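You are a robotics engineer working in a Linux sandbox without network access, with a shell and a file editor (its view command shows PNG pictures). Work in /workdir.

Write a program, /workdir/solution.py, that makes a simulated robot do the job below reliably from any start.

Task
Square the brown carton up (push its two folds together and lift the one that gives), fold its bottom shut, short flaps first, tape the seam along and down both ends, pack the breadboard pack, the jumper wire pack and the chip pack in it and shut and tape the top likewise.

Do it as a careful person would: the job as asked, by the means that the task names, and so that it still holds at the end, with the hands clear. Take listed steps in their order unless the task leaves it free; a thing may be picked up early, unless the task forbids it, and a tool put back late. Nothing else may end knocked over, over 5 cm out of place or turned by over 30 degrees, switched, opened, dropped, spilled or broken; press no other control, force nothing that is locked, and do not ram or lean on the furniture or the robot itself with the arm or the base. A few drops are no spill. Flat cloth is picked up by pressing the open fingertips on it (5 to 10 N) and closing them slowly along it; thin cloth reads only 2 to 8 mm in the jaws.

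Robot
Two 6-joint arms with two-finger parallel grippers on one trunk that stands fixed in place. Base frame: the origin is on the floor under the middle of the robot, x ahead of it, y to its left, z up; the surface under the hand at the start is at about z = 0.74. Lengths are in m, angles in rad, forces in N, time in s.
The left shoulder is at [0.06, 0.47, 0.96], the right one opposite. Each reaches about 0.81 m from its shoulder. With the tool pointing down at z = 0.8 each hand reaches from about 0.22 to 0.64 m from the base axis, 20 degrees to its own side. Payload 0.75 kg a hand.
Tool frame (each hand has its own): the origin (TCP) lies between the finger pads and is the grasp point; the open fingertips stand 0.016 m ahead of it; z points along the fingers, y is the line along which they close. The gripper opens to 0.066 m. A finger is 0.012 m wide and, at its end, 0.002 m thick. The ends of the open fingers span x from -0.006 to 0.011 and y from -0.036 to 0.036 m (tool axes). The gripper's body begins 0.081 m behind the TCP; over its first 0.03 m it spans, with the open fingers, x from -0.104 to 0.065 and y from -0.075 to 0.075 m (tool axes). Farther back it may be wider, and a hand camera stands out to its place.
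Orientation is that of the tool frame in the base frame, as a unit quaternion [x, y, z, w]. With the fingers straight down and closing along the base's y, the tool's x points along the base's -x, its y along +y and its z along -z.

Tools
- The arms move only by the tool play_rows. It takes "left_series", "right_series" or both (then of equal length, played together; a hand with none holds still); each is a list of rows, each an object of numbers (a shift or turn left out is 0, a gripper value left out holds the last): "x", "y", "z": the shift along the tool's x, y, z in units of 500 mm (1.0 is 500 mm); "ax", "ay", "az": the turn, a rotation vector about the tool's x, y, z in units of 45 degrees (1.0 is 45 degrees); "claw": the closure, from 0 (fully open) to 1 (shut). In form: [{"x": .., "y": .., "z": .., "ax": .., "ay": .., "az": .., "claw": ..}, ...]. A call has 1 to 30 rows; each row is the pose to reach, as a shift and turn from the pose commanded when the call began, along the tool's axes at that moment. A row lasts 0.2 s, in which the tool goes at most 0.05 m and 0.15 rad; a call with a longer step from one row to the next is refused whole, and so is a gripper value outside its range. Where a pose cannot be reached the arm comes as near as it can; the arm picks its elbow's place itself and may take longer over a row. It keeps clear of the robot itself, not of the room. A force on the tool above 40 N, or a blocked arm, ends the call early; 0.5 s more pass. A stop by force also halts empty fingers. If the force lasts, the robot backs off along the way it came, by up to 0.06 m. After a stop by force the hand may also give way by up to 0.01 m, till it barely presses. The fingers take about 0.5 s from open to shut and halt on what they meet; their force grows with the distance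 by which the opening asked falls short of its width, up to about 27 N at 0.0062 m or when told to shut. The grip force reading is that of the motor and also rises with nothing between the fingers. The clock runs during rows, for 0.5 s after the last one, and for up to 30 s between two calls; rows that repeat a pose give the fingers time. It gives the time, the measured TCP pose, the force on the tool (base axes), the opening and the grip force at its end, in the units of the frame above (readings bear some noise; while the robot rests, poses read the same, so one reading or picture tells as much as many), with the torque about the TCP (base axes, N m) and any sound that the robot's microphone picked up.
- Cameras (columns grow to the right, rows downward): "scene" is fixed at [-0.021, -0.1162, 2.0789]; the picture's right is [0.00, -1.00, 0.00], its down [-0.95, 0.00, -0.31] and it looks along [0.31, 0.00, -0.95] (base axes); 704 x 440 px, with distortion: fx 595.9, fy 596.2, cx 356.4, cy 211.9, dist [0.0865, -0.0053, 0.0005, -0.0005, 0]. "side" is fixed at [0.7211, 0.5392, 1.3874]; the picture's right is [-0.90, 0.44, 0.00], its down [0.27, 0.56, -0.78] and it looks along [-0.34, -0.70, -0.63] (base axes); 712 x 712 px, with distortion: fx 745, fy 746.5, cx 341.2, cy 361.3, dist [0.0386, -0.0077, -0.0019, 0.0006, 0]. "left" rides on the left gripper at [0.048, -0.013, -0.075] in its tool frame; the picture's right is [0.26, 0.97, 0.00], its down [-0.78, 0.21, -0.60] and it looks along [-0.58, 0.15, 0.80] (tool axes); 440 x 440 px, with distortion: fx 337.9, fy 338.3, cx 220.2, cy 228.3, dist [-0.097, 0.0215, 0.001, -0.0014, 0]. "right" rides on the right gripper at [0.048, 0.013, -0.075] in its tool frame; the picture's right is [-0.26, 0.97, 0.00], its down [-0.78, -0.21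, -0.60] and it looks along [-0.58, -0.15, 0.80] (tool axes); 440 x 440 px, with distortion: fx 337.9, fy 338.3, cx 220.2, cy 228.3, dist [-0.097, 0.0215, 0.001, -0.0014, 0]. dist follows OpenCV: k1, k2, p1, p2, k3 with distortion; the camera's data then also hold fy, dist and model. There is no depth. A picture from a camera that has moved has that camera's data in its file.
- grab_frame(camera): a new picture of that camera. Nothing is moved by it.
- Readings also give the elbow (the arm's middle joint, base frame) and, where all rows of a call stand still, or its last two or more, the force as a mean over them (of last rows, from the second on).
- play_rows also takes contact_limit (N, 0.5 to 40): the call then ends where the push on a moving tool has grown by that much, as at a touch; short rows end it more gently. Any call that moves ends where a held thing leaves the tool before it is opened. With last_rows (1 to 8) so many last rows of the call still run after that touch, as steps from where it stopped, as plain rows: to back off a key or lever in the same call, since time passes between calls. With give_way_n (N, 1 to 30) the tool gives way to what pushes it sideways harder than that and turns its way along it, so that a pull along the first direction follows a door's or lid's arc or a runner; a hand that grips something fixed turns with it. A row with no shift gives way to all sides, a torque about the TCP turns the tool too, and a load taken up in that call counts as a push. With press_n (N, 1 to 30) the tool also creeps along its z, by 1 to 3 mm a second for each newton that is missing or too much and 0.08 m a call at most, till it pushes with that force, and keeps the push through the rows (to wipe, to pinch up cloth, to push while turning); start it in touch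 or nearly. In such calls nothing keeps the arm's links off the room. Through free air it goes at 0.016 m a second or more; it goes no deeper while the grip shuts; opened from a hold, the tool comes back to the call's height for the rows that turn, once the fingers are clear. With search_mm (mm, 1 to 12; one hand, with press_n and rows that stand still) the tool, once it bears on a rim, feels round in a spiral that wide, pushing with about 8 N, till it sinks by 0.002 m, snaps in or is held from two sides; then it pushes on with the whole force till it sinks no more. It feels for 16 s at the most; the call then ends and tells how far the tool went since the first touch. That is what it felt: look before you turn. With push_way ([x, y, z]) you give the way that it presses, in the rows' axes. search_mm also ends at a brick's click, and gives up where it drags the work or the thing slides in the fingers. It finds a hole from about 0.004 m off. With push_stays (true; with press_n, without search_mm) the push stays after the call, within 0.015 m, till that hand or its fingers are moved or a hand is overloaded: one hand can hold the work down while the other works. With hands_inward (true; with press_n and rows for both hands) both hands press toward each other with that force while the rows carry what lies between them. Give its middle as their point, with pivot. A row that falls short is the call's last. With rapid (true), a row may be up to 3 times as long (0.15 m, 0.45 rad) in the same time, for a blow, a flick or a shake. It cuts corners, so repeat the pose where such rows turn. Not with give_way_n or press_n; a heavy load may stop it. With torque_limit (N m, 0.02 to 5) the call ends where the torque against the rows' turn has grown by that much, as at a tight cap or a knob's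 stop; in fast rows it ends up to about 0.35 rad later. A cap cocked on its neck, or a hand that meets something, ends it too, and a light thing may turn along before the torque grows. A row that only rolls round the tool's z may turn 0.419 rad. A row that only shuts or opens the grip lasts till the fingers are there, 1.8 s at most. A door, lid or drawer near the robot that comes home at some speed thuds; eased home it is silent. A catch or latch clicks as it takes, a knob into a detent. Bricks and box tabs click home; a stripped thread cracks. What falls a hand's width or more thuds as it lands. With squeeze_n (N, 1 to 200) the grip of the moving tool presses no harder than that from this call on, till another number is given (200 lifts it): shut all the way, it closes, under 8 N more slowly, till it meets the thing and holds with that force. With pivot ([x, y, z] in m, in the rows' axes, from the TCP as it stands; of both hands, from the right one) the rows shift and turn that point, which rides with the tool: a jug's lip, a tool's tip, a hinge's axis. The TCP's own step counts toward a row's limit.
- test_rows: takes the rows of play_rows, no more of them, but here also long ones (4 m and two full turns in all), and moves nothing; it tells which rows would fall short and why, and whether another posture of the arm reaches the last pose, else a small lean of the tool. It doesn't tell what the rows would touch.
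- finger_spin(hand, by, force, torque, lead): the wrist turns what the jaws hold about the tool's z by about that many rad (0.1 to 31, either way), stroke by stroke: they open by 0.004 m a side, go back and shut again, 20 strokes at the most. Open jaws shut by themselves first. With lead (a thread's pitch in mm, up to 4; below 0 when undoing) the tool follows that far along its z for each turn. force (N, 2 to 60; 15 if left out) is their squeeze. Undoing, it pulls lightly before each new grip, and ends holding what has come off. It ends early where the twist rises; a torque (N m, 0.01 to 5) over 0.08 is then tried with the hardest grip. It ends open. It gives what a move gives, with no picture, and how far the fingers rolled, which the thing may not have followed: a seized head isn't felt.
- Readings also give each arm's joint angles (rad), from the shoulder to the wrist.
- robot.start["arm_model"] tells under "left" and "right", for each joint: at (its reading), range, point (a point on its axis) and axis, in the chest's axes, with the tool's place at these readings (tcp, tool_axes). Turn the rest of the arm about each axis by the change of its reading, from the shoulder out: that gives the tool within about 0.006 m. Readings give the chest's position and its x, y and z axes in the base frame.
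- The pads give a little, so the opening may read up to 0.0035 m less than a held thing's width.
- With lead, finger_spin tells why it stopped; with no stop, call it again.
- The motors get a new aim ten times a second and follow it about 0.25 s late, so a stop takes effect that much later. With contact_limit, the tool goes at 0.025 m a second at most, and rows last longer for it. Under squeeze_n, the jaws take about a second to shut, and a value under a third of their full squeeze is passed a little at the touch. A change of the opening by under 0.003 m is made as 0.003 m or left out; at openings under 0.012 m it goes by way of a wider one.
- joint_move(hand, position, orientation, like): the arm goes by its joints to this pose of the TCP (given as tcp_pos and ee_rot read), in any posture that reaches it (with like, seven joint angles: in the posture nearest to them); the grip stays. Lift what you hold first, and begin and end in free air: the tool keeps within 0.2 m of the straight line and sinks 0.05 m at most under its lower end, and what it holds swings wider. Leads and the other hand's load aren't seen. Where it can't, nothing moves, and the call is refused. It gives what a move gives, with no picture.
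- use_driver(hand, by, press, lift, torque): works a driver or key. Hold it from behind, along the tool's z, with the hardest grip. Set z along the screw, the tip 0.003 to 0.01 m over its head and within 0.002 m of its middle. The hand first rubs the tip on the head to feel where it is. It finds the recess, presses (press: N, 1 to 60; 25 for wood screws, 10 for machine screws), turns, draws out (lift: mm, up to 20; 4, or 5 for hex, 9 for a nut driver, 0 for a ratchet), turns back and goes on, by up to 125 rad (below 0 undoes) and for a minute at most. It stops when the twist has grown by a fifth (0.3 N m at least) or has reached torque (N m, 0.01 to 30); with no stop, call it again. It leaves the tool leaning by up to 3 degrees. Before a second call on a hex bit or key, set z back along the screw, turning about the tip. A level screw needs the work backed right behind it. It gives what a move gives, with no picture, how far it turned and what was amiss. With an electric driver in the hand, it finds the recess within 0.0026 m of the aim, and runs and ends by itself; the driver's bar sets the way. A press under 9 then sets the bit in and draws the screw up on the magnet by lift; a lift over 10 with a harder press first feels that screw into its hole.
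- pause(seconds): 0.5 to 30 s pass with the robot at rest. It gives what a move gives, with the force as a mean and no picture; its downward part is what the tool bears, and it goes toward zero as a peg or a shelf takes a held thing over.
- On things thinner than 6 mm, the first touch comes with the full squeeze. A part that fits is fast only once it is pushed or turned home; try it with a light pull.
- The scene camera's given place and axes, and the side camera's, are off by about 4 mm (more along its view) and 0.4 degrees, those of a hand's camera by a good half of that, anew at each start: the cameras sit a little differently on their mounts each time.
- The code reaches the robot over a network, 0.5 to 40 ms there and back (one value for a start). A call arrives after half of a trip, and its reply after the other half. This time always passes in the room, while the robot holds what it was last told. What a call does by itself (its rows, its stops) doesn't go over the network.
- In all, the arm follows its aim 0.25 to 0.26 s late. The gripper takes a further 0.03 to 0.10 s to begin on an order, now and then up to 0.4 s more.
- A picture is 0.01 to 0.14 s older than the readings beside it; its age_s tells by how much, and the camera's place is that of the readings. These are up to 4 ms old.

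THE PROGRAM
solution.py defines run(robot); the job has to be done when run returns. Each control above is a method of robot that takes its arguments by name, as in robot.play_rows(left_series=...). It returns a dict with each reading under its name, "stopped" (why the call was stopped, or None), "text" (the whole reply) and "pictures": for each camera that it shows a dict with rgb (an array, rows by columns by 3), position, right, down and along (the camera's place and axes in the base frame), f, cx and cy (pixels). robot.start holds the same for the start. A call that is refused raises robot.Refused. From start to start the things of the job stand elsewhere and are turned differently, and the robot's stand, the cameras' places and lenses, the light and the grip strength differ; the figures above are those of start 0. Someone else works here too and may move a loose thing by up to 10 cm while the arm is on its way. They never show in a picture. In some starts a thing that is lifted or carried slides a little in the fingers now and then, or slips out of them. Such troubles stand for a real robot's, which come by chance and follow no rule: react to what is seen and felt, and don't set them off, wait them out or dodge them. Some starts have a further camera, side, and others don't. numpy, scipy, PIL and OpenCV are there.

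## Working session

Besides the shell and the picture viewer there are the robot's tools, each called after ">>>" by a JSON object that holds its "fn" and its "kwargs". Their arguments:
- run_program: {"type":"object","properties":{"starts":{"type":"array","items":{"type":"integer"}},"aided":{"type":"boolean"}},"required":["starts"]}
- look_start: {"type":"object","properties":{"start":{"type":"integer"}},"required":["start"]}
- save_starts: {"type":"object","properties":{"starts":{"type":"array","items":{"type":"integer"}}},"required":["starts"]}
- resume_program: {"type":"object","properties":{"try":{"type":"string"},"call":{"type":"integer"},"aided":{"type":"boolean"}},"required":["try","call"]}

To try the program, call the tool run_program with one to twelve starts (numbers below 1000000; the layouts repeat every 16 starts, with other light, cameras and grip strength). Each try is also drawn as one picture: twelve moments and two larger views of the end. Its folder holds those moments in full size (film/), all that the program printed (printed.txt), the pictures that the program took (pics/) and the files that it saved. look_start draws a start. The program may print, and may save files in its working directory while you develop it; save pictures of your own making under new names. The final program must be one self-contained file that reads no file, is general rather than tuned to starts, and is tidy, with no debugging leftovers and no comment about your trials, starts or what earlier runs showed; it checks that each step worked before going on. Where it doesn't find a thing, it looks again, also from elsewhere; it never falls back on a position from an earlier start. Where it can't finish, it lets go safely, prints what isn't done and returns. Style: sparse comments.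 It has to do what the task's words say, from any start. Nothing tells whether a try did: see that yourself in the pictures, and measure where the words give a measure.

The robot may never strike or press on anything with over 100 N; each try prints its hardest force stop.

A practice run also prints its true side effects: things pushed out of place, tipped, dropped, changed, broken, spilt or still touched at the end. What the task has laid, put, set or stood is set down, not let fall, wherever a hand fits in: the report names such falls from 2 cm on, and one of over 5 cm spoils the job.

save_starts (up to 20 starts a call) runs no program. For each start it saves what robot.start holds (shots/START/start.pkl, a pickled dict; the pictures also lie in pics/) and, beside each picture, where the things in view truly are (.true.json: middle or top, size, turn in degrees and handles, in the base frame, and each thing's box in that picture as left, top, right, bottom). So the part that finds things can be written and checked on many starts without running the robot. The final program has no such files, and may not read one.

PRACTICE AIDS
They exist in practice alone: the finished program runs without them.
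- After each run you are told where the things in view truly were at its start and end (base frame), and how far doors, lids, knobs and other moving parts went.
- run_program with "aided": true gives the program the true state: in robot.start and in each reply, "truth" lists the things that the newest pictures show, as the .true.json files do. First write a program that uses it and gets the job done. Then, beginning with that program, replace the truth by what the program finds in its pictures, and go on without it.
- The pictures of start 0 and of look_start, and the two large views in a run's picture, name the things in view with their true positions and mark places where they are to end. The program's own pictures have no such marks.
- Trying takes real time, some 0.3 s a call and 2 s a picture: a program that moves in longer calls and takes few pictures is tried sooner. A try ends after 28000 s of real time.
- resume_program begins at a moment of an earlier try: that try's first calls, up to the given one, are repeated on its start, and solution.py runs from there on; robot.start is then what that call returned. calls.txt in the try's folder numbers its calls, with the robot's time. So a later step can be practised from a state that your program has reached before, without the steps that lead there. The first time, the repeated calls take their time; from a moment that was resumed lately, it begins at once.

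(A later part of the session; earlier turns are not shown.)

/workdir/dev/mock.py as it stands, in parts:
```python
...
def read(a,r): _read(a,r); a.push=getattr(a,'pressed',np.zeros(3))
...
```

```bash
cd /workdir && cat p/e_packs.py p/m_job.py p/z_dev.py dev/x4.py mk
```

```text
# Handling the packs

def hand_points():
    """Points of the open hand, in tool axes: fingers, crossbar, housing, camera stalk and wrist."""
    boxes = [((0.002, s * (0.0345 + 0.15 * d), 0.016 - d), (0.017 + 0.6 * d, 0.003 + 0.3 * d, 0))
             for s in (1, -1) for d in np.arange(0, 0.07, 0.01)]
    boxes += [((0, 0, -0.093), (0.06, 0.15, 0.03)), ((-0.07, 0, -0.12), (0.076, 0.05, 0.043)),
              ((0.048, 0, -0.08), (0.034, 0.045, 0.018)), ((0, 0, -0.16), (0.07, 0.07, 0.1))]
    return np.vstack([V(*middle) + np.array(list(product(np.linspace(-0.5, 0.5, 2 + 5 * (size[2] > 0)), repeat=3))) * size
                      for middle, size in boxes])


HAND_POINTS = hand_points()
CARRY_HEIGHT = 0.89
HANDY = V(0.36, 0.1)


class Packing(Seeing):
    def reaches(self, h, points, R):
        a = self.arm[h]
        return all(a.margin(a.posture(p, R)) > 0.08 and a.posture(p, R)[4] > 0.2
                   and np.linalg.norm(p - R[:, 2] * HAND - SHOULDER[h]) < 0.595 for p in points)

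    def drag(self, moves, force=6.0):
        """Press a fingertip on something and draw it along the table. moves: hand -> (from, to)."""

        def pose(h, p):
            home = SHOULDER[h] - p
            turn = Rz(math.degrees(math.atan2(-SIDE[h] * home[0], SIDE[h] * home[1])))
            for R in (turn @ leaning(h, tilt) for tilt in range(10, 47, 6)):
                if self.reaches(h, [p - R @ self.arm[h].tip + UP * z for z in (0, 0.07)], R):
                    break
            return p, R

        for h in moves:
            self.arm[h].use(V(0.002, SIDE[h] * 0.0345, 0.016))
        self.swing({h: (start + UP * 0.07, pose(h, start)[1], 0) for h, (start, _) in moves.items()})
        self.steer({h: (start + UP * 0.006,) for h, (start, _) in moves.items()})
        for part in (0, 0.5, 1, 1):
            self.steer({h: pose(h, start + (end - start) * part) for h, (start, end) in moves.items()},
                       {h: -UP * force for h in moves}, step=0.012 if part else 0.004, by_force=False)
        for h in moves:
            self.arm[h].relax()
        self.go({h: [(self.arm[h].at + UP * 0.01,), (self.arm[h].at + UP * 0.07,)] for h in moves})
        self.rest(moves)

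    def find_pack(self, name):
        return self.search(name, lambda view: self.spot_pack(view, name), ["left"])

    @staticmethod
    def grasp(pack, turn, lean, depth=1.0):
        """The TCP's pose with the jaws across the pack and the hand leaning along it."""
        low = max(pack.ground + 0.003, pack.ground + pack.size[2] - depth)
        return V(*pack.middle[:2], low + 0.016 * cos(lean) + 0.009 * abs(sin(lean))), Rz(pack.yaw + turn) @ Ry(lean) @ DOWN

    def can_grasp(self, pack, way, others=()):
        p, R = self.grasp(pack, *way)
        x, y, z = (points := p + HAND_POINTS @ R.T).T
        floor = np.where(x < 0.195, PLATFORM + 0.01, np.where(y > 0.23, BENCH, pack.ground))
        return (self.reaches("left", [p, p - R[:, 2] * 0.08, V(*p[:2], CARRY_HEIGHT)], R) and (z > floor).all()
                and all(other.depth(points).max() < -0.003 for other in others))

    def pick(self, pack, choose):
        """Take the pack in the way that choose(pack) gives; gives that way, or None if it isn't held."""
        L = self.left
        L.use(np.zeros(3))
        for _ in range(4):
            way = choose(pack)
            if way is None:
                return None
            p, R = self.grasp(pack, *way)
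            self.swing({"left": (p + R @ V(0.02, 0, -0.075), R, 0)}, hold=1)
            seen = self.spot_pack(self.look("left"), pack.name) or self.find_pack(pack.name)
            seen.yaw = pack.yaw + wrapped(seen.yaw - pack.yaw)
            still = np.linalg.norm(seen.middle - pack.middle) < 0.012 and abs(seen.yaw - pack.yaw) < 10
            pack.__dict__.update(seen.__dict__)
            if still and np.linalg.norm(L.at - p) < 0.09:
                break
            self.go({"left": (V(*L.at[:2], max(L.at[2], CARRY_HEIGHT)),)})
        else:
            return None
        p, R = self.grasp(pack, *way)
        self.steer({"left": (p + UP * (pack.size[2] + 0.004), R)})
        self.settle(["left"], 0.001)
        self.steer({"left": (p,)}, step=0.01)
        if L.pos[2] < p[2] + 0.005:
            self.go({"left": (None, None, 1)}, hold=4)
        self.go({"left": (V(*p[:2], CARRY_HEIGHT),)}, 0.02)
        note(self, "pick", pack, way)
        return way if self.holds(pack) else None

    def holds(self, pack):
        return abs(self.left.width - pack.size[1]) < 0.005

    def put(self, pack, p, R):
        """Set the held pack down with the TCP at about p, and let go. False if it was lost before."""
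        L = self.left
        self.steer({"left": (p + UP * 0.012, R)})
        self.steer({"left": (p + UP * 0.004,)}, step=0.006)
        held = self.holds(pack)
        if held:
            self.feel(["left"], far=0.012, force=3.0)
        L.relax()
        self.go({"left": (None, None, max(0.0, 1 - (pack.size[1] + 0.012) / 0.066))}, hold=2)
        return held

    def bench_spots(self):
        free = np.zeros(GRID.shape[:2], bool)
        for y in (0.38, 0.47, 0.56):
            self.peer("left", self.vantages("left", V(0.38, y, BENCH))[0])
            free |= self.look("left").plan("bench", BENCH)
        free = ndimage.uniform_filter(free.astype(float), (65, 41)) > 0.97
        spots = []
        for x, y in sorted(GRID[free & (GRID[..., 1] > 0.39)].tolist(), key=lambda p: p[1] + 2 * abs(p[0] - 0.37)):
            spot = V(x, y, BENCH)
            if all(abs(x - other[0]) > 0.13 or abs(y - other[1]) > 0.085 for other in spots) and 0.3 < x < 0.5:
                spots.append(spot)
        if len(spots) < len(PACKS):
            raise Trouble("there is no room to set the packs aside")
        return spots

    def park(self):
        """Set the packs aside on the bench, as the carton needs the table."""
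        spots = dict(zip(reversed(PACKS), self.bench_spots()))
        self.rest()
        self.packs = {name: self.find_pack(name) for name in PACKS}

        def parked(pack):
            return Pack(pack.name, spots[pack.name] + UP * pack.size[2] / 2, 0, pack.size)

        def onward(pack, way):
            return next(((turn, way[1]) for turn in (0, 180) if self.can_grasp(parked(pack), (turn, way[1]))), None)

        def choose(pack):
            others = [other for other in self.packs.values() if other is not pack]
            turns = sorted((0, 180), key=lambda turn: abs(wrapped(pack.yaw + turn + 20, 360)))
            return next(((turn, lean) for lean in (0, -12, 12, -24, 24, -36, 36) for turn in turns
                         if self.can_grasp(pack, (turn, lean), others) and onward(pack, (turn, lean))), None)

        for _ in range(12):
            waiting = [pack for pack in self.packs.values() if pack.ground < BENCH - 0.01]
            if not waiting:
                return
            pack = min(waiting, key=lambda pack: (choose(pack) is None, np.linalg.norm(pack.middle - SHOULDER["left"])))
            if choose(pack) is None:
                top = pack.middle + UP * pack.size[2] / 2
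                self.drag({"left": (top, top + np.r_[capped(HANDY - top[:2], 0.1), 0])})
            elif way := self.pick(pack, choose):
                p, R = self.grasp(parked(pack), *onward(pack, way))
                self.swing({"left": (V(*p[:2], CARRY_HEIGHT), R)})
                held = self.put(pack, p, R)
                self.go({"left": (V(*p[:2], CARRY_HEIGHT + 0.02),)})
                if held:
                    self.packs[pack.name] = parked(pack)
                    continue
            self.rest()
            self.packs[pack.name] = self.find_pack(pack.name)
        raise Trouble("the packs could not be set aside")


# The job

POINT = V(0, 0, 0.012)
ENDS = LONG / 2 + BOARD


FLAT_AT = V(0.36, -0.04, TABLE)


class Job(Packing):
    def place_flat(self):
        """Draw the flat carton to where both hands can work on it."""
        for _ in range(5):
            x, y, yaw = self.search("flat carton", self.spot_flat)
            note(self, "flat", x, y, yaw)
            if np.abs((V(x, y, yaw) - (*FLAT_AT[:2], 0)) / (0.012, 0.012, 3)).max() < 1:
                return V(x, y, TABLE), Rz(yaw)
            grips = {"left": V(0, 0.06, 0.0085), "right": V(0, -0.16, 0.012)}
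            self.drag({h: (V(x, y, TABLE) + Rz(yaw) @ grip, FLAT_AT + grip) for h, grip in grips.items()})
        raise Trouble("the flat carton does not slide")

    def pinch_folds(self, O, W):
        L, R = self.left, self.right
        ey = W[:, 1]
        L.use(V(0, -0.002, 0.012))
        R.use(V(0, -0.033, 0.012))
        self.swing({"left": (O + 0.118 * ey + 0.07 * UP, W @ leaning("left", 34), 1),
                    "right": (O - 0.258 * ey + 0.07 * UP, W @ leaning("right", 33), 0)})
        self.steer({h: (a.at - 0.053 * UP,) for h, a in self.arm.items()})
        self.steer({h: () for h in HANDS})
        floor = self.feel(HANDS)
        self.floor = {h: floor[h][2] for h in HANDS}
        for h, rise in (("left", 0.0025), ("right", 0.008)):
            a = self.arm[h]
            a.at = V(*a.at[:2], floor[h][2] + rise)
        self.go({h: () for h in HANDS})
        for _ in range(2):
            self.steer({h: () for h in HANDS})
        for _ in range(5):
            self.steer({"left": (L.at - ey * 0.0038,), "right": (R.at + ey * 0.0034,)})
        for _ in range(15):
            if R.push @ ey > 7:
                break
            force = ey * max(R.push @ ey + 2.5, 1)
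            self.steer({"left": (), "right": (R.at + ey * 0.001,)}, {"right": force}, {"left": -force})

    def pop(self, W):
        """Push the folds together and lift the right one till the carton gives."""
        L, R = self.left, self.right
        ey = W[:, 1]
        span, force = np.linalg.norm(R.pos - L.pos), 12.5
        L.at = V(*L.pos[:2], L.at[2])
        for _ in range(25):
            way = unit(L.at - R.pos)
            high = R.at[2] > self.floor["right"] + 0.069
            force += high
            rise = 0.007 * np.cross(W[:, 0], way) * (R.push @ way > 9 and not high)
            self.steer({"left": (), "right": (R.at + rise,)}, {"right": way * force}, {"left": -ey * max(R.push @ ey, 0)})
            if span - np.linalg.norm(R.pos - L.pos) > 0.008 or force > 19:
                break
        tell(self, "pop", hands=HANDS)
        R.relax()

    def square(self, O, W):
        L, R = self.left, self.right
        ey = W[:, 1]
        self.pinch_folds(O, W)
        hinge = V(*R.pos[:2], self.floor["right"] + 0.005) + ey * SHORT
        arc = lambda angle: hinge + SHORT * (UP * sin(angle) - ey * cos(angle))
        self.pop(W)
        for angle in (40, 50, 60, 70, 80, 88, 94):
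            self.steer({"left": (), "right": (arc(angle), W @ leaning("right", min(33, 60 - 0.55 * angle)))},
                       brace={"right": unit(L.at - arc(angle)) * 5, "left": -ey * 4}, step=0.008)
        tell(self, "90", hands=HANDS)
        down = {"right": -UP * 12}
        R.rebase()
        self.steer({"right": (None, W @ leaning("right", -1))}, down, step=0.008, by_force=False)
        R.use(V(0, 0.033, 0.014))
        self.steer({"right": (None, W @ leaning("right", -9))}, down, step=0.008, by_force=False)
        tell(self, "press", "side", hands=HANDS)
        L.relax()
        self.go({"left": (L.at + ey * 0.02 + UP * 0.01,)}, 0.01)
        self.go({"left": [(L.at + ey * 0.05 + UP * 0.05,), (L.at + ey * 0.12 + UP * 0.2,)]})
        top = R.at
        hinge = hinge + top - arc(94)
        for angle in (104, 114, 124, 132, 137):
            self.steer({"right": (arc(angle),)}, {"right": -UP * min(12, 40 - angle / 4)}, step=0.008, by_force=False)
            tell(self, angle, hands=["right"])
        R.relax()
        self.go({"right": [(arc(angle) + UP * (137 - angle) / 2500,) for angle in range(125, 84, -10)]}, 0.012)
        self.go({"right": (R.at + UP * 0.08,)})
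        self.rest()
        tell(self, "square", "side")

    def shove(self, c, W, far):
        """Push the lying carton to the right, low on its left wall."""
        L, ey = self.left, W[:, 1]
        L.use(POINT)
        foot = V(*c[:2], TABLE + 0.018) + ey * ENDS
        self.swing({"left": (foot + ey * 0.03 + UP * 0.06, W @ leaning("left", 36), 1)})
        self.steer({"left": (foot + ey * 0.02,)})
        self.steer({"left": (foot - ey * far,)}, step=0.01)
        self.go({"left": (L.at + ey * 0.05 + UP * 0.06,)})

    def clasp_pose(self, h, W, roll, tilt):
        inward = -SIDE[h] * Y
        z = inward * cos(tilt) - UP * sin(tilt)
        return W @ Ry(roll) @ frame(z, np.cross(z, -(UP * cos(tilt) + inward * sin(tilt))))

    def clasp(self, c, W, roll, tilt):
        """Take the carton between the fingertips of both hands, by its end walls."""
        u = W[:, 1]
        for a in self.arm.values():
            a.use(V(0, 0, 0.014))
        self.swing({h: (c + SIDE[h] * u * (ENDS + 0.06) + UP * 0.12, self.clasp_pose(h, W, roll, tilt), 0.25) for h in HANDS})
        self.steer({h: (c + SIDE[h] * u * (ENDS + 0.03),) for h in HANDS}, step=0.03)
        self.steer({h: (c + SIDE[h] * u * (ENDS + 0.012),) for h in HANDS})
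        self.steer({h: (c + SIDE[h] * u * ENDS,) for h in HANDS}, step=0.006)
        for force in (3, 5, 7, 7):
            self.carry([(c, W, roll, tilt)], 0.006, force)

    def carry(self, way, step=0.02, force=7.0):
        L, R = self.left, self.right
        u = unit(L.at - R.at)
        drift = (L.at - L.pos + R.at - R.pos) @ u / 2
        lack = np.clip(((R.pressed - L.pressed) - (R.push - L.push)) @ u / 2 * 0.0018, -0.008, 0.008)
        for h, a in self.arm.items():
            along = a.lead @ u
            a.lead, a.yields = a.lead - u * along, False
            a.at, keep = a.at + u * ((a.pos - a.at) @ u), a.at
            a.trim()
            a.at = keep
            a.lead = a.lead + u * np.clip(along + 0.7 * (drift - SIDE[h] * lack), -0.025, 0.025)
            a.lead = rv(np.cross(u, way[-1][1][:, 1])) @ a.lead
            a.press = -SIDE[h] * way[-1][1][:, 1] * force
        self.go({h: [(c + SIDE[h] * W[:, 1] * ENDS, self.clasp_pose(h, W, roll, tilt)) for c, W, roll, tilt in way] for h in HANDS}, step)

    def unclasp(self):
        u = unit(self.left.at - self.right.at)
        for a in self.arm.values():
            a.relax()
        self.go({h: (a.at + SIDE[h] * u * 0.012,) for h, a in self.arm.items()}, 0.004)
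        self.go({h: [(a.at + SIDE[h] * u * 0.025,), (a.at + SIDE[h] * u * 0.03 + UP * 0.12, rv(np.cross(UP, u) * -0.4 * SIDE[h]) @ a.R)] for h, a in self.arm.items()})

    def flap_point(self, c, out, reach, radius, angle):
        """A point on a flap's outer face; c is the middle of the rim."""
        return c + out * (reach - radius * sin(angle)) + UP * radius * cos(angle)

    def fold_short(self, c, W):
        u, v = W[:, 1], W[:, 0]
        at = lambda h, r, angle: self.flap_point(c - UP * 0.0045, SIDE[h] * u, LONG / 2, r, angle)
        for a in self.arm.values():
            a.use(POINT)
        self.swing({h: (at(h, 0.06, -35) + UP * 0.08, W @ leaning(h, 25), 1) for h in HANDS})
        self.steer({h: (at(h, 0.06, -25),) for h in HANDS})
        self.steer({h: (at(h, 0.055, -10),) for h in HANDS})
        for angle in range(10, 141, 20):
            k = np.clip((angle - 50) / 70, 0, 1)
            self.steer({h: (at(h, 0.052 - 0.017 * k, angle - 4), W @ leaning(h, 25 - 5 * k)) for h in HANDS}, step=0.01)
            if angle > 80: tell(self, angle, "side" if angle in (130,) else None, hands=HANDS)
        self.go({h: (a.at + UP * 0.12 + SIDE[h] * u * 0.02, W @ leaning(h, 25)) for h, a in self.arm.items()})

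    def flap_grip(self, h, c, W, angle, back=0.0, out=0.0):
        """The right hand's pose at the right end of the far long flap, or the left's at the left end of the near one."""
        u, v = -SIDE[h] * W[:, 1], -SIDE[h] * W[:, 0]
        along, normal = UP * cos(angle) - v * sin(angle), v * cos(angle) + UP * sin(angle)
        tilt = 75 if h == "left" else 60
        R = frame(u * sin(tilt) - along * cos(tilt), -SIDE[h] * normal)
        return c + v * (SHORT + BOARD) / 2 - u * 0.077 + along * 0.05 + normal * out - R[:, 2] * back, R

    def fold_long(self, c0, W0, c, W):
        """The right hand takes the far long flap, moves the carton to c, W and folds that flap while the
        left keeps the short flaps down. Then the left folds the near one and is left holding both."""
        L, R = self.left, self.right
        u, v = W[:, 1], W[:, 0]
        near = lambda r, angle: self.flap_point(c, -v, SHORT / 2, r, angle) + BOARD * (UP * sin(angle) - v * cos(angle))
        R.use(np.zeros(3))
        self.swing({"right": (*self.flap_grip("right", c0, W0, 0, 0.07), 0)})
        self.steer({"right": self.flap_grip("right", c0, W0, 0)})
        self.steer({"right": (None, None, 1)}, hold=4)
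        self.go({"right": self.flap_grip("right", c + UP * 0.002, W, 0)}, 0.01)
        L.use(V(0, -0.0345, 0.015))
        spot = c - u * 0.047
        self.swing({"left": (spot + UP * 0.13 + u * 0.12, W @ leaning("left", 25), 0)})
        self.steer({"left": [(spot + UP * 0.075 + u * 0.05,), (spot + UP * 0.06 + v * 0.015,)], "right": self.flap_grip("right", c, W, 0)})
        self.steer({"left": [(spot - UP * 0.004 + v * 0.015,), (spot - UP * 0.006 - v * 0.004,)]}, step=0.008)
        for angle in (20, 40):
            self.steer({"right": self.flap_grip("right", c, W, angle)}, step=0.012)
        self.go({"left": [(L.at + UP * 0.06 + u * 0.01,), (L.at + UP * 0.13 + u * 0.1,)]}, 0.015)
        self.steer({"right": [self.flap_grip("right", c, W, angle) for angle in (54, 70)]}, step=0.012)
        L.use(np.zeros(3))
        self.swing({"left": (*self.flap_grip("left", c, W, 0, 0.07), 0)})
        self.steer({"left": self.flap_grip("left", c, W, 0)})
        self.steer({"left": (None, None, 1)}, hold=4)
        for angle in (25, 50, 72):
            self.steer({"left": self.flap_grip("left", c, W, angle)}, step=0.012)
        self.go({"left": self.flap_grip("left", c, W, 42)}, 0.02)
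        self.go({"left": (None, None, 0.5)}, hold=3)
        self.go({"left": self.flap_grip("left", c, W, 42, 0.08)}, 0.02)
        tell(self, "free", hands=HANDS)
        L.use(V(0, -0.0335, 0.015))
        self.swing({"left": (near(0.037, 34) + UP * 0.06, W @ leaning("left", 38) @ Rz(90), 0)})
        self.steer({"left": (near(0.037, 34) + UP * 0.01,)})
        for angle in (50, 72):
            self.steer({"left": (near(0.037, angle),)}, brace={"left": -UP * (angle - 40) / 3}, step=0.008)
            tell(self, angle, hands=HANDS)
        self.go({"right": (*self.flap_grip("right", c, W, 70, 0, 0.004), 0.7)}, hold=3)
        self.go({"right": self.flap_grip("right", c, W, 70, 0.08, 0.006)}, 0.015)
        tell(self, "off", "side", hands=HANDS)
        self.steer({"left": (near(0.037, 90),)}, {"left": -UP * 26}, step=0.008, by_force=False)
        tell(self, "long", "side", hands=HANDS)
import pickle as _pk, base64 as _b64, zlib as _z
np.set_printoptions(precision=4, suppress=True, linewidth=150)
LOG = []; MARKS = {}
def ff(v, k=1): return ','.join(f'{x*k:.0f}' for x in v)
class Done(Exception): pass
class Spy:
    def __init__(s, robot, n=0): s.r = robot; s.start = robot.start; s.Refused = robot.Refused; s.n = n; s.truth = robot.start.get('truth', []); s.job = None; s.last = robot.start
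    def __getattr__(s, name):
        def call(**kw):
            r = getattr(s.r, name)(**kw); s.n += 1
            if 'truth' in r: s.truth = r['truth']
            if name == 'grab_frame': LOG.append(('pic', s.n, kw['camera'], {k: v for k, v in s.last.items() if k not in ('pictures', 'text')}, r['pictures'][kw['camera']], r.get('truth')))
            elif name != 'test_rows':
                s.last = r
                LOG.append(('move', {h: s.job.arm[h].cmd for h in HANDS}, {k: v for k, v in r.items() if k != 'pictures'}, s.n, {h: (a.at, a.R, a.tip) for h, a in s.job.arm.items()}))
                if r.get('heard') == 'rip': print('~', end='')
                if r['stopped']: print(f'STOP@{s.n}', r['stopped'][:70])
                for l in r.get('text', '').split('\n'):
                    if l and not l.startswith(('time_s', 'left_', 'right_', 'left joints', 'right joints', 'heard: rip', 'chest', 'stops so', 'stopped')): print(f'NOTE@{s.n}', l[:140])
            return r
        return call
def truth(J, cam=None):
    if cam: J.robot.grab_frame(camera=cam)
    return {t['name'].replace('brown carton ', ''): t for t in J.robot.truth}
def tell(J, tag='', cam=None, hands=(), gun=False):
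    T = truth(J, cam); s = f'<{tag}@{J.robot.n}> '
    for n, t in sorted(T.items()):
        k = ''.join(w[0] for w in n.split())
        if 'now' in t and (k == 'lw' or (k[-1] == 'f' and abs(t['now']) > 1.9) or (k == 'rw' and 'left wall' not in T)): s += f"{k}={t['now']:.0f} "
    for n in ('brown carton', 'red tape gun')[:1 + gun]:
        if n in T: s += f"| {ff(T[n]['centre'], 1000)} y{T[n].get('yaw'):.0f} t{T[n].get('tilt')} "
    for h in hands: a = J.arm[h]; s += f'| {h[0].upper()} {ff(a.pos, 1000)} e {ff(a.pos - a.at, 1000)} P {ff(a.push)} '
    print(s); return T
def note(J, tag, *a):
    T = truth(J); t = T.get('brown carton'); s = f'<{tag}@{J.robot.n}>'
    if tag == 'cal': print(s, f'{a[2]:.2f}', t and ff((a[1][:3] - (*t['centre'][:2], t['yaw'] + 90)) * V(1e3, 1e3, 10)), 'L', ff(np.degrees(a[1][3:9])), 'R', ff(np.degrees(a[1][18:24])))
    elif tag == 'pick':
        t = T.get(a[0].name); L = J.left
        print(s, a[0].name[:4], ff(a[0].middle, 1e3), int(a[0].yaw), a[1], f'w{L.width*1e3:.0f}', t and (ff(L.axes.T @ (V(*t['centre']) - L.tcp), 1e3), t['tilt']))
    elif tag == 'flat': print(s, ff(V(*a) * (1e3, 1e3, 1)), t and ff(V(*t['centre'][:2], t['yaw'] + 90) * (1e3, 1e3, 1)))
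    else: print(s, *[ff(x, 1e3) if isinstance(x, np.ndarray) else f'{x:.3g}' if isinstance(x, float) else x for x in a])
def mark(J, name):
    MARKS[name] = (J.robot.n, _pk.dumps({k: ({h: a.__dict__ for h, a in v.items()} if k == 'arm' else v) for k, v in J.__dict__.items() if k not in ('robot', 'left', 'right', 'reply')}))
def devrun(robot, stages):
    spy = Spy(robot, RESUME[1] if RESUME else 0)
    if RESUME:
        J = Job.__new__(Job); J.__dict__.update(_pk.loads(_z.decompress(_b64.b64decode(RESUME[2])))); J.robot = spy
        for h in HANDS: a = Arm.__new__(Arm); a.__dict__.update(J.arm[h]); J.arm[h] = a; setattr(J, h, a)
        names = [s[0] for s in stages]; stages = stages[names.index(RESUME[0]):]
    else: J = Job(spy)
    spy.job = J
    try:
        for name, f in stages:
            mark(J, name); f(J)
        mark(J, 'end')
    except Done: print('gave up')
    except Exception as e:
        import traceback; print('EXC', repr(e)[:200], [(f.name, f.lineno) for f in traceback.extract_tb(e.__traceback__)[1:]], 'call', spy.n)
    finally:
        _pk.dump(LOG, open('log.pkl', 'wb')); _pk.dump(MARKS, open('marks.pkl', 'wb'))
def s_home(J):
    for h in HANDS: J.travel(h, REST[h], DOWN)
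def s_cal(J): J.flat=J.calibrate()
def s_see(J):
    g=J.search('gun',J.spot_gun,['right']); print(g)
    for q in tour(J.vantages('right',V(g[0]+0.05,g[1],0.77),(0.2,0.26)),J.right.q,4): J.peer('right',q); truth(J,'right')
    J.rest()
def s_flat(J): J.O=J.place_flat()
def run(robot): devrun(robot,[('home',s_home),('cal',s_cal),('see',s_see),('park',Job.park),('flat',s_flat)])
#!/usr/bin/env python3
# mk EXPERIMENT.py [RUN MARK [AS]]: build a dev solution.py, optionally resuming at a mark of a run
import sys,glob,pickle,base64,zlib
a=sys.argv[1:]; res=None
if len(a)>1:
    R=glob.glob(f'/workdir/runs/{int(a[1]):03d}_*')[0]; n,st=pickle.load(open(R+'/marks.pkl','rb'))[a[2]]
    res=(a[-1],n,base64.b64encode(zlib.compress(st)).decode()); print('resume',R.split('/')[-1],n)
s=''.join(open(f).read() for f in sorted(glob.glob('/workdir/p/*.py')))+f'RESUME={res!r}\n'+open(a[0]).read()
open('/workdir/solution.py','w').write(s)
```

```bash
cd /workdir && cat dev/x.py dev/mock.py dev/hooks.py dev/last.py dev/lg.py dev/env.py && ./mk dev/x4.py && python3 -c "import ast;ast.parse(open('solution.py').read())"
```

```text
import os
def s_home(J):
    for h in HANDS: J.travel(h, REST[h], DOWN)
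def s_square(J):
    t=truth(J,'scene')['brown carton']; J.square(V(*t['centre'][:2],TABLE),Rz(t['yaw']+90)); check(J)
def s_turn(J):
    t=truth(J,'side')['brown carton']; J.shove(V(*t['centre']),Rz(t['yaw']+90),0.07); J.rest(['left'])
    t=truth(J,'side')['brown carton']; W=Rz(t['yaw']+90); c=V(*t['centre'][:2],0.826)-W[:,1]*0.008
    J.clasp(c,W,90,0); I=np.eye(3)
    J.carry([(c+UP*0.03,W,90,0)]); J.carry([(V(0.38,-0.13,0.88),I,90,0)])
    c2=V(0.38,-0.13,0.9)
    for r in range(15,91,15): J.carry([(c2,I,90+r,-r/9)],step=0.012)
    tell(J,'turned',hands=HANDS)
    J.carry([(c2-UP*0.03,I,180,-10)],step=0.01); J.carry([(c2-UP*0.041,I,180,-10)],step=0.005); tell(J,'down',hands=HANDS)
    J.unclasp(); J.rest(); tell(J,'free','side')
def check(J,lo=70):
    T=truth(J,'side'); w=T.get('left wall') or T.get('right wall') or T['back wall']
    assert lo<w['now']<180-lo
def boxpose(J,z):
    T=truth(J,'scene'); T.update(truth(J,'side')); t=T['brown carton']; W=Rz(t['yaw']+90)
    if W[1,1]<0: W=W@Rz(180)
    f=V(*t['centre']); o=[T[k] for k in ('inside top','back wall','left wall','right wall') if k in T]
    c=f+W[:,0]*0.072*np.sign((V(*o[0]['centre'])-f)@W[:,0])
    if t['centre'][2]<0.77: c,W=getattr(J,'box',(V(0.38,-0.12,0),Rz(0)))
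    print('box',ff(c,1000),t['yaw'],t['tilt']); return V(*c[:2],z),W
def s_short(J):
    J.fold_short(*boxpose(J,0.9115)); J.rest(); tell(J,'short','side')
def s_long(J):
    b=boxpose(J,0.913) if J.robot.n>1 and 'mock' not in os.getcwd() else (V(0.358,-0.107,0.913),Rz(0))
    J.box=V(0.36,-0.09,0.913),Rz(38); J.fold_long(*b,*J.box); J.rest(['right']); tell(J,'long','side')
ROLLER=V(0.141,-0.05,0); RR=0.0125
def truegun(t,R0):
    c=V(*t['centre']); hd=V(*t['handles'][0])-c
    def res(x):
        R=rv(x)@R0; y=math.radians(t['yaw'])
        return np.r_[(R@V(-0.0935,-0.0175,0)-hd)/0.0005,(math.degrees(math.acos(np.clip(R[2,2],-1,1)))-t['tilt'])/0.4,(R[1,0]*math.cos(y)-R[0,0]*math.sin(y))/0.01,x/0.2]
    return c,rv(least_squares(res,np.zeros(3)).x)@R0
def gun_now(J): return truegun(truth(J)['red tape gun'],J.right.axes@J.TG.T)
def learn(J):
    R=J.right; c,G=gun_now(J); J.TG=G.T@R.axes; R.use(R.axes.T@(c+G@ROLLER-R.tcp))
def gunR(J,W,lean): return W@np.column_stack([-UP,-Y,-X])@Rz(lean)@J.TG
def gtell(J,tag,cam=None):
    T=truth(J,cam); c,G=gun_now(J); R=J.right; c0,W=J.box; r=c+G@ROLLER
    slip=np.degrees(rlog(G.T@R.axes@J.TG.T)); b=T.get('brown carton')
    print(f'<{tag}@{J.robot.n}> ro',ff(W.T@(r-c0),1000),'slip',ff(-slip),'e',ff(W.T@(R.pos-R.at),1000),'P',ff(W.T@R.push),f'w{R.width*1000:.0f} | box',*(b and (ff(W.T@(V(*b['centre'])-c0)+V(0.072,0,0.052),1000),int(b['yaw']+90),b['tilt']) or ()),*[f"{''.join(w[0] for w in k.split())}={t['now']:.0f}" for k,t in T.items() if k[-4:]=='flap' and k[:2] in('ba','fr') and t['now']>20],*[k for k in T if 'tape' in k and k!='red tape gun'])
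def s_gun(J):
    R=J.right; J.steer({'left':(J.left.at-UP*0.003,)},brace={'left':-UP*18}); tell(J,'h',hands=['left']); t=dict(centre=[0.502,-0.425,0.769],yaw=23); G=Rz(t['yaw']); J.TG=Ry(-38)@DOWN; R.use(np.zeros(3))
    p=V(*t['centre'])+G@V(-0.047,-0.018,-0.003); A=G@J.TG
    J.swing({'right':(p-A[:,2]*0.03+UP*0.07,A,0)}); J.steer({'right':(p,)}); J.steer({'right':(None,None,1)},hold=5)
    J.steer({'right':(p+UP*0.24,)},brace={'right':UP*4.5}); gtell(J,'lifted','side'); learn(J)
    T=truth(J); t=T['brown carton']; W=Rz(t['yaw']+90)
    if t['centre'][2]>0.8: J.box=V(*t['centre'][:2],0.913)+W[:,0]*0.072,W
    c,W=J.box
    J.swing({'right':(c-W[:,1]*(ENDS+0.05)+UP*0.09,gunR(J,W,18))}); J.steer({'right':(c-W[:,1]*(ENDS+0.04)-UP*0.04,gunR(J,W,16))},brace={'right':UP*4.5}); gtell(J,'ready','side')
def mover(J):
    c,W=J.box; u=W[:,1]; c=c+UP*0.002
    def go(uu,z,lean,fu=0,fz=0,step=0.008,tag=None,cam=None):
        J.steer({'right':(c+u*uu+UP*z,gunR(J,W,lean))},brace={'right':UP*(4.5+fz)+u*fu},step=step); gtell(J,tag or f'{uu*1000:.0f},{z*1000:.0f},{lean}',cam)
        b=truth(J).get('brown carton')
        if b and b['centre'][2]>0.8 and np.linalg.norm(V(*b['centre'])+W[:,0]*0.072-c+UP*0.054)>0.04: truth(J,'side'); raise Done
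    return go
E=ENDS+RR
def s_tape(J):
    go=mover(J)
    go(-E-0.01,-0.042,14); go(-E+0.006,-0.042,14,4); go(-E+0.006,-0.012,14,4)
    go(-E-0.002,0.022,16,0,2); go(-ENDS+0.008,0.022,16,0,1); go(-ENDS+0.008,RR,16,1,-7); go(-0.055,RR,16,1,-8,cam='left')
EYE={'left':(V(0.048,-0.013,-0.075),unit(V(-0.58,0.15,0.8))),'right':(V(0.048,0.013,-0.075),unit(V(-0.58,-0.15,0.8)))}
def look(h,target,az,down,dist):
    d=V(cos(az)*cos(down),sin(az)*cos(down),-sin(down)); R=frame(d,V(-sin(az),cos(az),0))@frame(EYE[h][1],V(0,1,0)).T
    return (target-d*dist-R@EYE[h][0],R)
def s_on(J):
    go=mover(J); L=J.left; c,W=J.box; u,v=W[:,1],W[:,0]
    L.relax(); J.go({'left':[(L.at+UP*0.012+u*0.004,),(L.at+UP*0.03+u*0.07,)]},0.015); gtell(J,'let')
    L.use(V(0.011,0,0.016)); spot=c+u*0.05+v*0.05+UP*0.003; A=W@Rz(-65)@leaning('left',45)@Rz(90)
    J.swing({'left':(spot+UP*0.03,A,1)}); J.steer({'left':(spot+UP*0.006,)}); J.steer({'left':(spot,)},{'left':-UP*16},by_force=False); tell(J,'hold','side',hands=['left'])
    go(0.0,RR,20,1,-8); go(0.09,RR,26,1,-8,cam='side')
def s_end(J):
    go=mover(J)
    go(E+0.003,0.016,32,0,0); go(E+0.003,-0.012,40,0,0,cam="side"); go(E-0.005,-0.012,40,-4,0);  go(E-0.005,-0.042,40,-4,0,cam='side')
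def s_cut(J):
    go=mover(J)
    go(E+0.005,-0.042,25,0,0); go(E+0.04,-0.04,20,0,0,cam='side')
def s_back(J):
    R=J.right; c,W=J.box; u=W[:,1]
    J.go({'right':(R.at+UP*0.13+u*0.01,)}); R.use(np.zeros(3)); G=Rz(23); p=V(0.502,-0.425,0.769)+G@V(-0.047,-0.018,-0.003); A=G@Ry(-38)@DOWN
    J.swing({'right':(V(0.42,-0.36,1.12),A)}); J.steer({'right':(p+UP*0.03,)},brace={'right':UP*4.5}); J.steer({'right':(p+UP*0.002,)},brace={'right':UP*4.5},step=0.008); gtell(J,'down','side')
    J.go({'right':(None,None,0)},hold=3); J.go({'right':(p-A[:,2]*0.04+UP*0.1,)}); J.rest(['right'])
def s_see(J):
    c,W=J.box; u=W[:,1]; c=c-u*0.02; truth(J,'side')
    for a in J.arm.values(): a.use(np.zeros(3))
    J.swing({'left':look('left',c+u*0.1-UP*0.03,-58,35,0.2),'right':look('right',c-u*0.1-UP*0.03,110,35,0.2)}); truth(J,'left'); truth(J,'right')
def run(robot): devrun(robot,[('home',s_home),('square',s_square),('turn',s_turn),('short',s_short),('long',s_long),('gun',s_gun),('tape',s_tape),('on',s_on),('far',s_end),('cut',s_cut)])
# dry run of p/*.py + experiment on a kinematic mock: python3 dev/mock.py dev/x.py START[,START..] [v]
import sys,os,io,contextlib,traceback,pickle,json,glob,time
from scipy.optimize import least_squares
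SRC=''.join(open(f).read() for f in sorted(glob.glob('/workdir/p/*.py')))+'RESUME=None\n'+open(sys.argv[1]).read()
os.makedirs('/tmp/mock',exist_ok=True); open('/tmp/mock/sol.py','w').write(SRC); exec(compile(SRC,'/tmp/mock/sol.py','exec')); os.chdir('/tmp/mock')
class Refused(Exception): pass
def col(kind,g=110): x,y=TINT[kind]*(1.3 if kind in('red','blue','green') else 1); return (g*math.exp(x),g,g*math.exp(y))
GUNPTS=np.vstack([[V(0.054*cos(a),0.054*sin(a),z) for a in range(0,360,20) for z in (-.025,.025)],[V(0.108+0.0125*cos(a),-0.0575+0.0125*sin(a),z) for a in range(0,360,45) for z in(-.028,.028)],block(V(-0.1243,-0.0258,0),np.eye(3),(0.128,0.021,0.028))])
class Mock:
    Refused=Refused
    def __init__(s,n):
        s.start=pickle.load(open(f'/workdir/shots/{n%16}/start.pkl','rb')); s.r={k:v for k,v in s.start.items() if k!='pictures'}; T={}
        for f in glob.glob(f'/workdir/shots/{n%16}/pics/*.true.json'): T.update({t['name']:t for t in json.load(open(f))['things']})
        g=T.get('red tape gun'); G=Rz(g['yaw'] if g else 35 if n%16==3 else 10); t=T['brown carton']
        s.obj={k:[V(*T[k]['centre']),Rz(T[k]['yaw'])] for k in PACKS}
        s.obj['gun']=[V(*g['centre'])+G@V(.0367,.0113,0) if g else V(.545,-.395,.769) if n%16==3 else V(.45,-.455,.769),G]
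        s.lie(*t['centre'][:2],t['yaw']+90,2.2); s.flaps=dict(bottom=(0,)*4,top=(0,)*4)
        s.edge=0.17 if n%16 in(1,2,13) else 0.22; rng=np.random.default_rng(n)
        s.off={h:np.r_[0,0,0,rng.choice([-1,1],3)*0.1] for h in HANDS}; s.held={}; s.P={}; s.warn={}; s.stage=''; s.calls=0; s.pics=0; s.J=None
        s.r.update(stopped=None,text='',truth=[])
        for h in HANDS: s.P[h]=fk(h,joints_of(s.r,h))
    def lie(s,x,y,yaw,shear): W=Rz(yaw); s.shear=shear; s.obj['box']=[V(x,y,TABLE+BOARD)+W@V(0,-cos(shear),sin(shear))*SHORT/2,W]
    def low(s,k,v,lim):
        if v<lim: k=s.stage+':'+k; s.warn[k]=min(s.warn.get(k,9),v)
    def true(s,h): return s.J.arm[h].fk(joints_of(s.r,h)+s.J.arm[h].offsets)
    def set(s,h,p,R,like=None):
        q0=joints_of(s.r,h); q=ik(h,p,R,q0 if like is None else like); assert margin(q)>0,(h,p,q); g=-SIDE[h]
        if like is None: s.low(h[0]+'sing',abs(q[4]),0.17); s.low(h[0]+'jump',-np.abs(q-q0).max(),-0.45)
        s.P[h]=(p,R); s.r[h+'_tcp_pos']=list(p); s.r[h+'_ee_rot']=list(Rot.from_matrix(R).as_quat()); s.r[h+'_joint angles']=[g*q[0],q[1],0,q[2],g*q[3],q[4],g*q[5]]
        p,R=s.true(h); s.low(h[0]+'lim',s.J.arm[h].margin(q+s.J.arm[h].offsets),0.06); s.low(h[0]+'reach',0.606-np.linalg.norm(p-R[:,2]*HAND-SHOULDER[h]),0.008)
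        if h in s.held: k,a,b=s.held[h]; s.obj[k]=[p+R@a,R@b]
    def cloud(s,h):
        p,R=s.true(h); H=HAND_POINTS.copy(); f=np.arange(len(H))<112; H[f,1]-=np.sign(H[f,1])*(0.066-s.r[h+'_width'])/2; P=p+H@R.T
        el,wr=chain(h,joints_of(s.r,h))[1][2:4]; P=np.vstack([P]+[el+(wr-el)*t+CUBE*0.05 for t in np.linspace(0,1,7)])
        if s.held.get(h,[0])[0]=='gun': P=np.vstack([P,s.obj['gun'][0]+GUNPTS@s.obj['gun'][1].T])
        return P
    def check(s):
        C={h:s.cloud(h) for h in HANDS}; s.low('hands',KDTree(C['left']).query(C['right'])[0].min(),0.015)
        for h,P in C.items():
            x,y,z=P.T; k=h[0]; body=P[112:len(HAND_POINTS)+56]
            s.low(k+'table',body[:,2].min()-TABLE,0.004); s.low(k+'wall',y.min()+0.65,0.01)
            s.low(k+'bench',np.maximum(s.edge+0.05-y,z-BENCH).min(),0.001); s.low(k+'platform',np.maximum(x-0.19,z-0.835).min(),0.01)
            s.low(k+'leaflet',np.max([0.57-x,z-0.745-(x-0.57)*1.2,z-0.88,y-0.12,-0.42-y,x*0+(s.stage=="park")],0).min(),0.0)
            for name,(c,R) in s.obj.items():
                if name in PACKS and s.held.get(h,[0])[0]!=name: s.low(k+name[:4],-(PACKS[name][1]/2-np.abs((P-c)@R)).min(1).max(),0.002)
            if 'right' not in s.held or s.held['right'][0]!='gun':
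                l=(P-s.obj['gun'][0])@s.obj['gun'][1]; s.low(k+'gun',np.maximum(np.hypot(l[:,0],l[:,1])-0.055,l[:,2]-0.029).min(),0.005)
            c,W=s.obj['box']; parts=carton(c,W,s.shear,**s.flaps); d=9
            for b in parts:
                ax=np.array([b[4]-b[0],b[2]-b[0],b[1]-b[0]]); n=np.linalg.norm(ax,axis=1); d=min(d,(np.abs((body-b.mean(0))@(ax.T/n))-n/2).max(1).min())
            s.low(k+'box',d,0.003)
    def claw(s,h,c):
        w=0.066*(1-c); p,R=s.true(h)
        if h not in s.held:
            for k,(m,A) in s.obj.items():
                wide,at=(PACKS[k][1][1],m) if k in PACKS else (0.022,m+A@V(-0.0837,-0.0258,0)) if k=='gun' else (9,m+1)
                if np.linalg.norm(at-p)<0.03 and w<wide<=s.r[h+'_width']: s.held[h]=(k,R.T@(m-p),R.T@A); s.r[h+'_width']=wide; return
        elif w>s.r[h+'_width']:
            k=s.held.pop(h)[0]
            if k in PACKS and s.obj[k][0][1]>0.25: s.obj[k][0][2]=BENCH+PACKS[k][1][2]/2
        if h not in s.held: s.r[h+'_width']=max(w,0.0037*(s.stage.startswith('long')))
    def play_rows(s,**kw):
        S={h:(kw[h+'_series'],*s.P[h]) for h in HANDS if kw.get(h+'_series')}; n=len(next(iter(S.values()))[0]); assert n<=30; s.calls+=1
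        for i in range(n):
            for h,(rows,p0,R0) in S.items():
                r=rows[i]; p=p0+R0@V(*[r.get(k,0) for k in 'xyz'])*0.5; R=R0@rv(V(*[r.get('a'+k,0) for k in 'xyz'])*math.pi/4)
                assert np.linalg.norm(p-s.P[h][0])<0.0501; s.set(h,p,R)
                if 'claw' in r: s.claw(h,r['claw'])
            if 'fast' not in sys.argv: s.check()
        s.r['time_s']+=0.5+0.2*n; s.r['heard']='rip, rip' if s.stage.startswith('tape') else None
        return dict(s.r)
    def joint_move(s,hand,position,orientation,like=None):
        s.set(hand,V(*position),Rot.from_quat(orientation).as_matrix(),joints_of({hand+'_joint angles':like},hand)); return dict(s.r)
    def pause(s,seconds): return dict(s.r)
    def grab_frame(s,camera):
        s.pics+=1; d=dict(s.start['pictures'][camera]); d['dist']=[0]*5; A=np.column_stack([d[k] for k in('right','down','along')]); e=V(*d['position'])
        if camera in HANDS:
            p0,R0=fk(camera,joints_of(s.start,camera)); p,R=s.P[camera]; A=R@R0.T@A; e=p+R@R0.T@(e-p0)
            d.update(position=e,right=A[:,0],down=A[:,1],along=A[:,2]); p1,R1=s.true(camera); A=R1@R.T@A; e=p1+R1@R.T@(e-p)
        im=np.full(d['rgb'].shape,(60,56,48),np.uint8); H,Wd=im.shape[:2]; u,v=np.meshgrid(np.arange(Wd),np.arange(H)); ray=np.dstack([(u-d['cx'])/d['f'],(v-d['cy'])/d['fy'],u*0+1])@A.T
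        for kind,z,lo,hi in (('table',TABLE,(0.2,-0.64),(0.9,s.edge)),('bench',BENCH,(0.22,s.edge+0.05),(0.47,1.2))):
            P=e[:2]+ray[...,:2]*((z-e[2])/np.minimum(ray[...,2:],-1e-3)); im[((P>lo)&(P<hi)).all(-1)]=col(kind)
        parts=[(col('card',140),b) for b in carton(*s.obj['box'],s.shear,**s.flaps)]+[(col(PACKS[k][0],50),block(*s.obj[k],PACKS[k][1])) for k in PACKS]
        parts+=[(col(k,60),s.obj['gun'][0]+(b[0]-UP*0.769)@s.obj['gun'][1].T) for k,b in gun(0,0,0).items()]
        for c,b in sorted(parts,key=lambda t:-np.linalg.norm(t[1].mean(0)-e)):
            l=(b-e)@A
            if l[:,2].min()>0.02: cv2.fillConvexPoly(im,cv2.convexHull(np.round((l[:,:2]/l[:,2:]*(d['f'],d['fy'])+(d['cx'],d['cy']))*16).astype(np.int32)),c,cv2.LINE_8,4)
        d['rgb']=im; return dict(pictures={camera:d},truth=[])
SAG*=0; RUB*=0; STIFF*=1e3
_read=Arm.read
def read(a,r): _read(a,r); a.push=getattr(a,'pressed',np.zeros(3))
Arm.read=read
def feel(J,hands,way=-UP,force=5,far=0.04,step=0):
    J.go({h:(J.arm[h].at+way*(0.012 if far>0.03 else 0.004),) for h in hands}); return {h:J.arm[h].pos for h in hands}
Arms.feel=feel
def hook(name,after=None,before=None):
    if not hasattr(Job,name): return
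    old=getattr(Job,name)
    def new(J,*a,**k):
        M.J=J; keep=M.stage; M.stage=name.replace('fold_','') if name not in('drag','carry','travel') else keep
        if before: before(J,*a,**k)
        r=old(J,*a,**k)
        if after: after(J,*a,**k)
        M.stage=keep; return r
    setattr(Job,name,new)
def cal(J):
    for h,a in J.arm.items(): J.errors[h][:6]=a.offsets=M.off[h]; a.base=J.base_shift(h,J.errors[h]); a.read(J.reply); J.travel(h,REST[h],DOWN)
Job.calibrate=cal
exec(open('/workdir/dev/hooks.py').read())
for n in map(int,sys.argv[2].split(',')) if sys.argv[2]!='all' else range(16):
    M=Mock(n); o=io.StringIO(); t0=time.time()
    with contextlib.redirect_stdout(o): run(M)
    o=o.getvalue(); print(n,f"t={M.r['time_s']:.0f} calls {M.calls} pics {M.pics}",*[l for l in o.splitlines() if l.startswith(('EXC','Not'))],' '.join(f'{k}={v*(100 if k[-3:] in("ing","lim","ump") else 1000):.0f}' for k,v in M.warn.items()))
    if 'v' in sys.argv: print(o)
def dragged(J,moves,**k):
    if len(moves)==2: M.lie(*FLAT_AT[:2],0,2.2)
    else:
        a,b=moves['left']; k=min(PACKS,key=lambda k:np.linalg.norm(M.obj[k][0]-a)); M.obj[k][0]=M.obj[k][0]+b-a; print('drag',k)
hook('travel'); hook('drag',dragged); hook('park'); hook('place_flat')
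# last.py size cols spec...: spec = cam:index[:x0,y0,w]; from the newest run (or RUN)
import cv2,numpy as np,glob,sys,os
R=sorted(glob.glob('/workdir/runs/%s*'%(os.environ.get('RUN','').zfill(3) if os.environ.get('RUN') else '')))[-1]+'/pics/'
S,C=int(sys.argv[1]),int(sys.argv[2]); ims=[]
for sp in sys.argv[3:]:
    p=sp.split(':'); fs=sorted(glob.glob(R+'*_'+p[0]+'.png'),key=lambda f:int(os.path.basename(f).split('_')[0]))
    fs=eval('fs[%s]'%p[1].replace('..',':')); fs=[fs] if isinstance(fs,str) else fs
    for f in fs:
        a=cv2.imread(f)
        if len(p)>2: x,y,w=map(int,p[2].split(',')); a=a[y:y+w,x:x+w]
        a=cv2.resize(a,(S,S),interpolation=cv2.INTER_CUBIC); cv2.putText(a,os.path.basename(f)[:-4],(3,14),0,0.5,(0,255,255),1); ims.append(a)
while len(ims)%C: ims.append(ims[0]*0)
cv2.imwrite('/workdir/v/m.png',np.vstack([np.hstack(ims[i:i+C]) for i in range(0,len(ims),C)]))
import sys; sys.path.insert(0,'/workdir/dev')
from util import *
R=os.environ.get('RUN') or sorted(glob.glob('/workdir/runs/*'))[-1]
f=lambda v:','.join(f'{x:.0f}' for x in v)
for e in pickle.load(open(R+'/log.pkl','rb')):
    if e[0]!='move' or not int(sys.argv[2])<=e[3]<=int(sys.argv[3]): continue
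    _,cmd,r,n,aim=e; s=f"{n}"
    for h in HANDS:
        if h[0] in sys.argv[1]:
            p=V(*r[h+'_tcp_pos']); Q=Rot.from_quat(r[h+'_ee_rot']).as_matrix(); at,Ra,tip=aim[h]
            s+=f" |{h[0]} {f((p+Q@tip)*1000)} e {f((p+Q@tip-at)*1000)} r {f(np.degrees(rlog(Q@Ra.T)))} P {f(-V(*r[h+'_contact_force']))} w{r[h+'_width']*1000:.0f}"
    if 'c' in sys.argv[1]:
        for t in sorted(r.get('truth',[]),key=lambda t:t['name']):
            k=''.join(w[0] for w in t['name'].split()[2:])
            if t['name']=='brown carton': s+=f" |{f(V(*t['centre'])*1000)} y{t['yaw']:.0f} t{t['tilt']}"
            elif 'now' in t and (k=='lw' or (k[-1]=='f' and abs(t['now'])>1.9)): s+=f" {k}={t['now']:.0f}"
    print(s,(r['stopped'] or '')[:40])
from scipy.optimize import least_squares
import glob,os
exec(''.join(open(f).read() for f in sorted(glob.glob('/workdir/p/*.py'))))
```

>>> {"fn": "run_program", "kwargs": {"starts": [0], "aided": true}}

```text
start 0: the program ran to its end; ended at 197 s after 132 calls; force stops 0; side effects: none; picture: runs/052_start0/film.png
truly, at the start (base frame, m): brown carton middle [0.324, -0.124, 0.742], turned -102.0 degrees; breadboard pack middle [0.595, 0.119, 0.75], turned -38.0 degrees; brown carton inside top [0.28, -0.115, 0.813], turned -102.0 degrees; jumper wire pack middle [0.418, 0.076, 0.753], turned 91.0 degrees; chip pack middle [0.516, -0.049, 0.752], turned 68.0 degrees; brown carton left wall middle [0.33, -0.094, 0.748], turned to 2.0 degrees (shut 90.0, open 0.0); brown carton left top flap middle [0.411, -0.112, 0.748], turned to 0.0 degrees (shut 90.0, open 0.0); brown carton left bottom flap middle [0.25, -0.077, 0.748], turned to 0.0 degrees (shut 90.0, open 0.0); brown carton back wall middle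 [0.295, -0.261, 0.751], turned to 178.0 degrees (shut 90.0, open 0.0); brown carton front top flap middle [0.408, -0.142, 0.742], turned to 0.0 degrees (shut 90.0, open 0.0); brown carton front bottom flap middle [0.24, -0.106, 0.742], turned to 0.0 degrees (shut 90.0, open 0.0); brown carton back top flap middle [0.379, -0.279, 0.751], turned to 0.0 degrees (shut 90.0, open 0.0); brown carton back bottom flap middle [0.21, -0.243, 0.751], turned to 0.0 degrees (shut 90.0, open 0.0); red meter lead middle [0.57, 0.408, 0.806]; black meter lead middle [0.577, 0.406, 0.806]; red tape gun middle [0.428, -0.483, 0.769], turned 2.0 degrees
truly, at the end (base frame, m): brown carton middle [0.291, -0.116, 0.742], turned -86.0 degrees; breadboard pack middle [0.37, 0.561, 0.81], turned 0.0 degrees; brown carton inside top [0.246, -0.119, 0.813], turned -86.0 degrees; jumper wire pack middle [0.37, 0.475, 0.813], turned -179.0 degrees; chip pack middle [0.371, 0.389, 0.812], turned -180.0 degrees; red meter lead middle [0.57, 0.408, 0.806]; black meter lead middle [0.577, 0.406, 0.806]; red meter probe middle [0.596, 0.41, 0.806], turned -90.0 degrees; black meter probe middle [0.596, 0.465, 0.806], turned -90.0 degrees; red meter lead plug middle [0.557, 0.587, 0.84], turned -90.0 degrees; black meter lead plug middle [0.557, 0.613, 0.84], turned -90.0 degrees; multimeter selector middle [0.61, 0.6, 0.838], turned to 0.0 degrees (shut 0.0, open 120.0); multimeter middle [0.62, 0.6, 0.817], turned -90.0 degrees; cement power resistor middle [0.49, 0.705, 0.804], turned -93.0 degrees; brown carton right bottom flap middle [0.222, -0.291, 0.744], turned to -0.0 degrees (shut 90.0, open 0.0); brown carton right wall middle [0.304, -0.285, 0.744], turned to 2.0 degrees (shut 90.0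, open 0.0)
truly, parts that move: brown carton left wall turns from 90 (shut) to 0 (open) degrees: 2 at the start, 2 to 2 on the way, 2 at the end; brown carton left top flap turns from 90 (shut) to 0 (open) degrees: 0 at the start, 0 to 0 on the way, 0 at the end; brown carton left bottom flap turns from 90 (shut) to 0 (open) degrees: 0 at the start, 0 to 0 on the way, 0 at the end; brown carton back wall turns from 90 (shut) to 0 (open) degrees: 178 at the start, 178 to 178 on the way, 178 at the end; brown carton front top flap turns from 90 (shut) to 0 (open) degrees: 0 at the start, 0 to 0 on the way, 0 at the end; brown carton front bottom flap turns from 90 (shut) to 0 (open) degrees: 0 at the start, 0 to 0 on the way, 0 at the end; brown carton back top flap turns from 90 (shut) to 0 (open) degrees: 0 at the start, 0 to 0 on the way, 0 at the end; brown carton back bottom flap turns from 90 (shut) to 0 (open) degrees: 0 at the start, 0 to 0 on the way, 0 at the end
<cal@43> 0.96 2,0,-2 L 0,0,0,-0,1,2 R 0,-0,0,-2,-1,-0
[ 0.4662 -0.4711  2.1531]
<pick@75> jump 420,76,753 90 (180, 0) w42 ('-0,-2,4', 1)
<pick@89> brea 597,119,750 141 (180, -24) w55 ('6,-2,10', 1)
<pick@126> chip 441,-20,752 67 (180, -24) w40 ('4,-2,12', 1)
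EXC PicklingError("Can't pickle <class '<run_path>.Pack'>: import of module '<run_path>' failed") [('mark', 1143)] call 132
```

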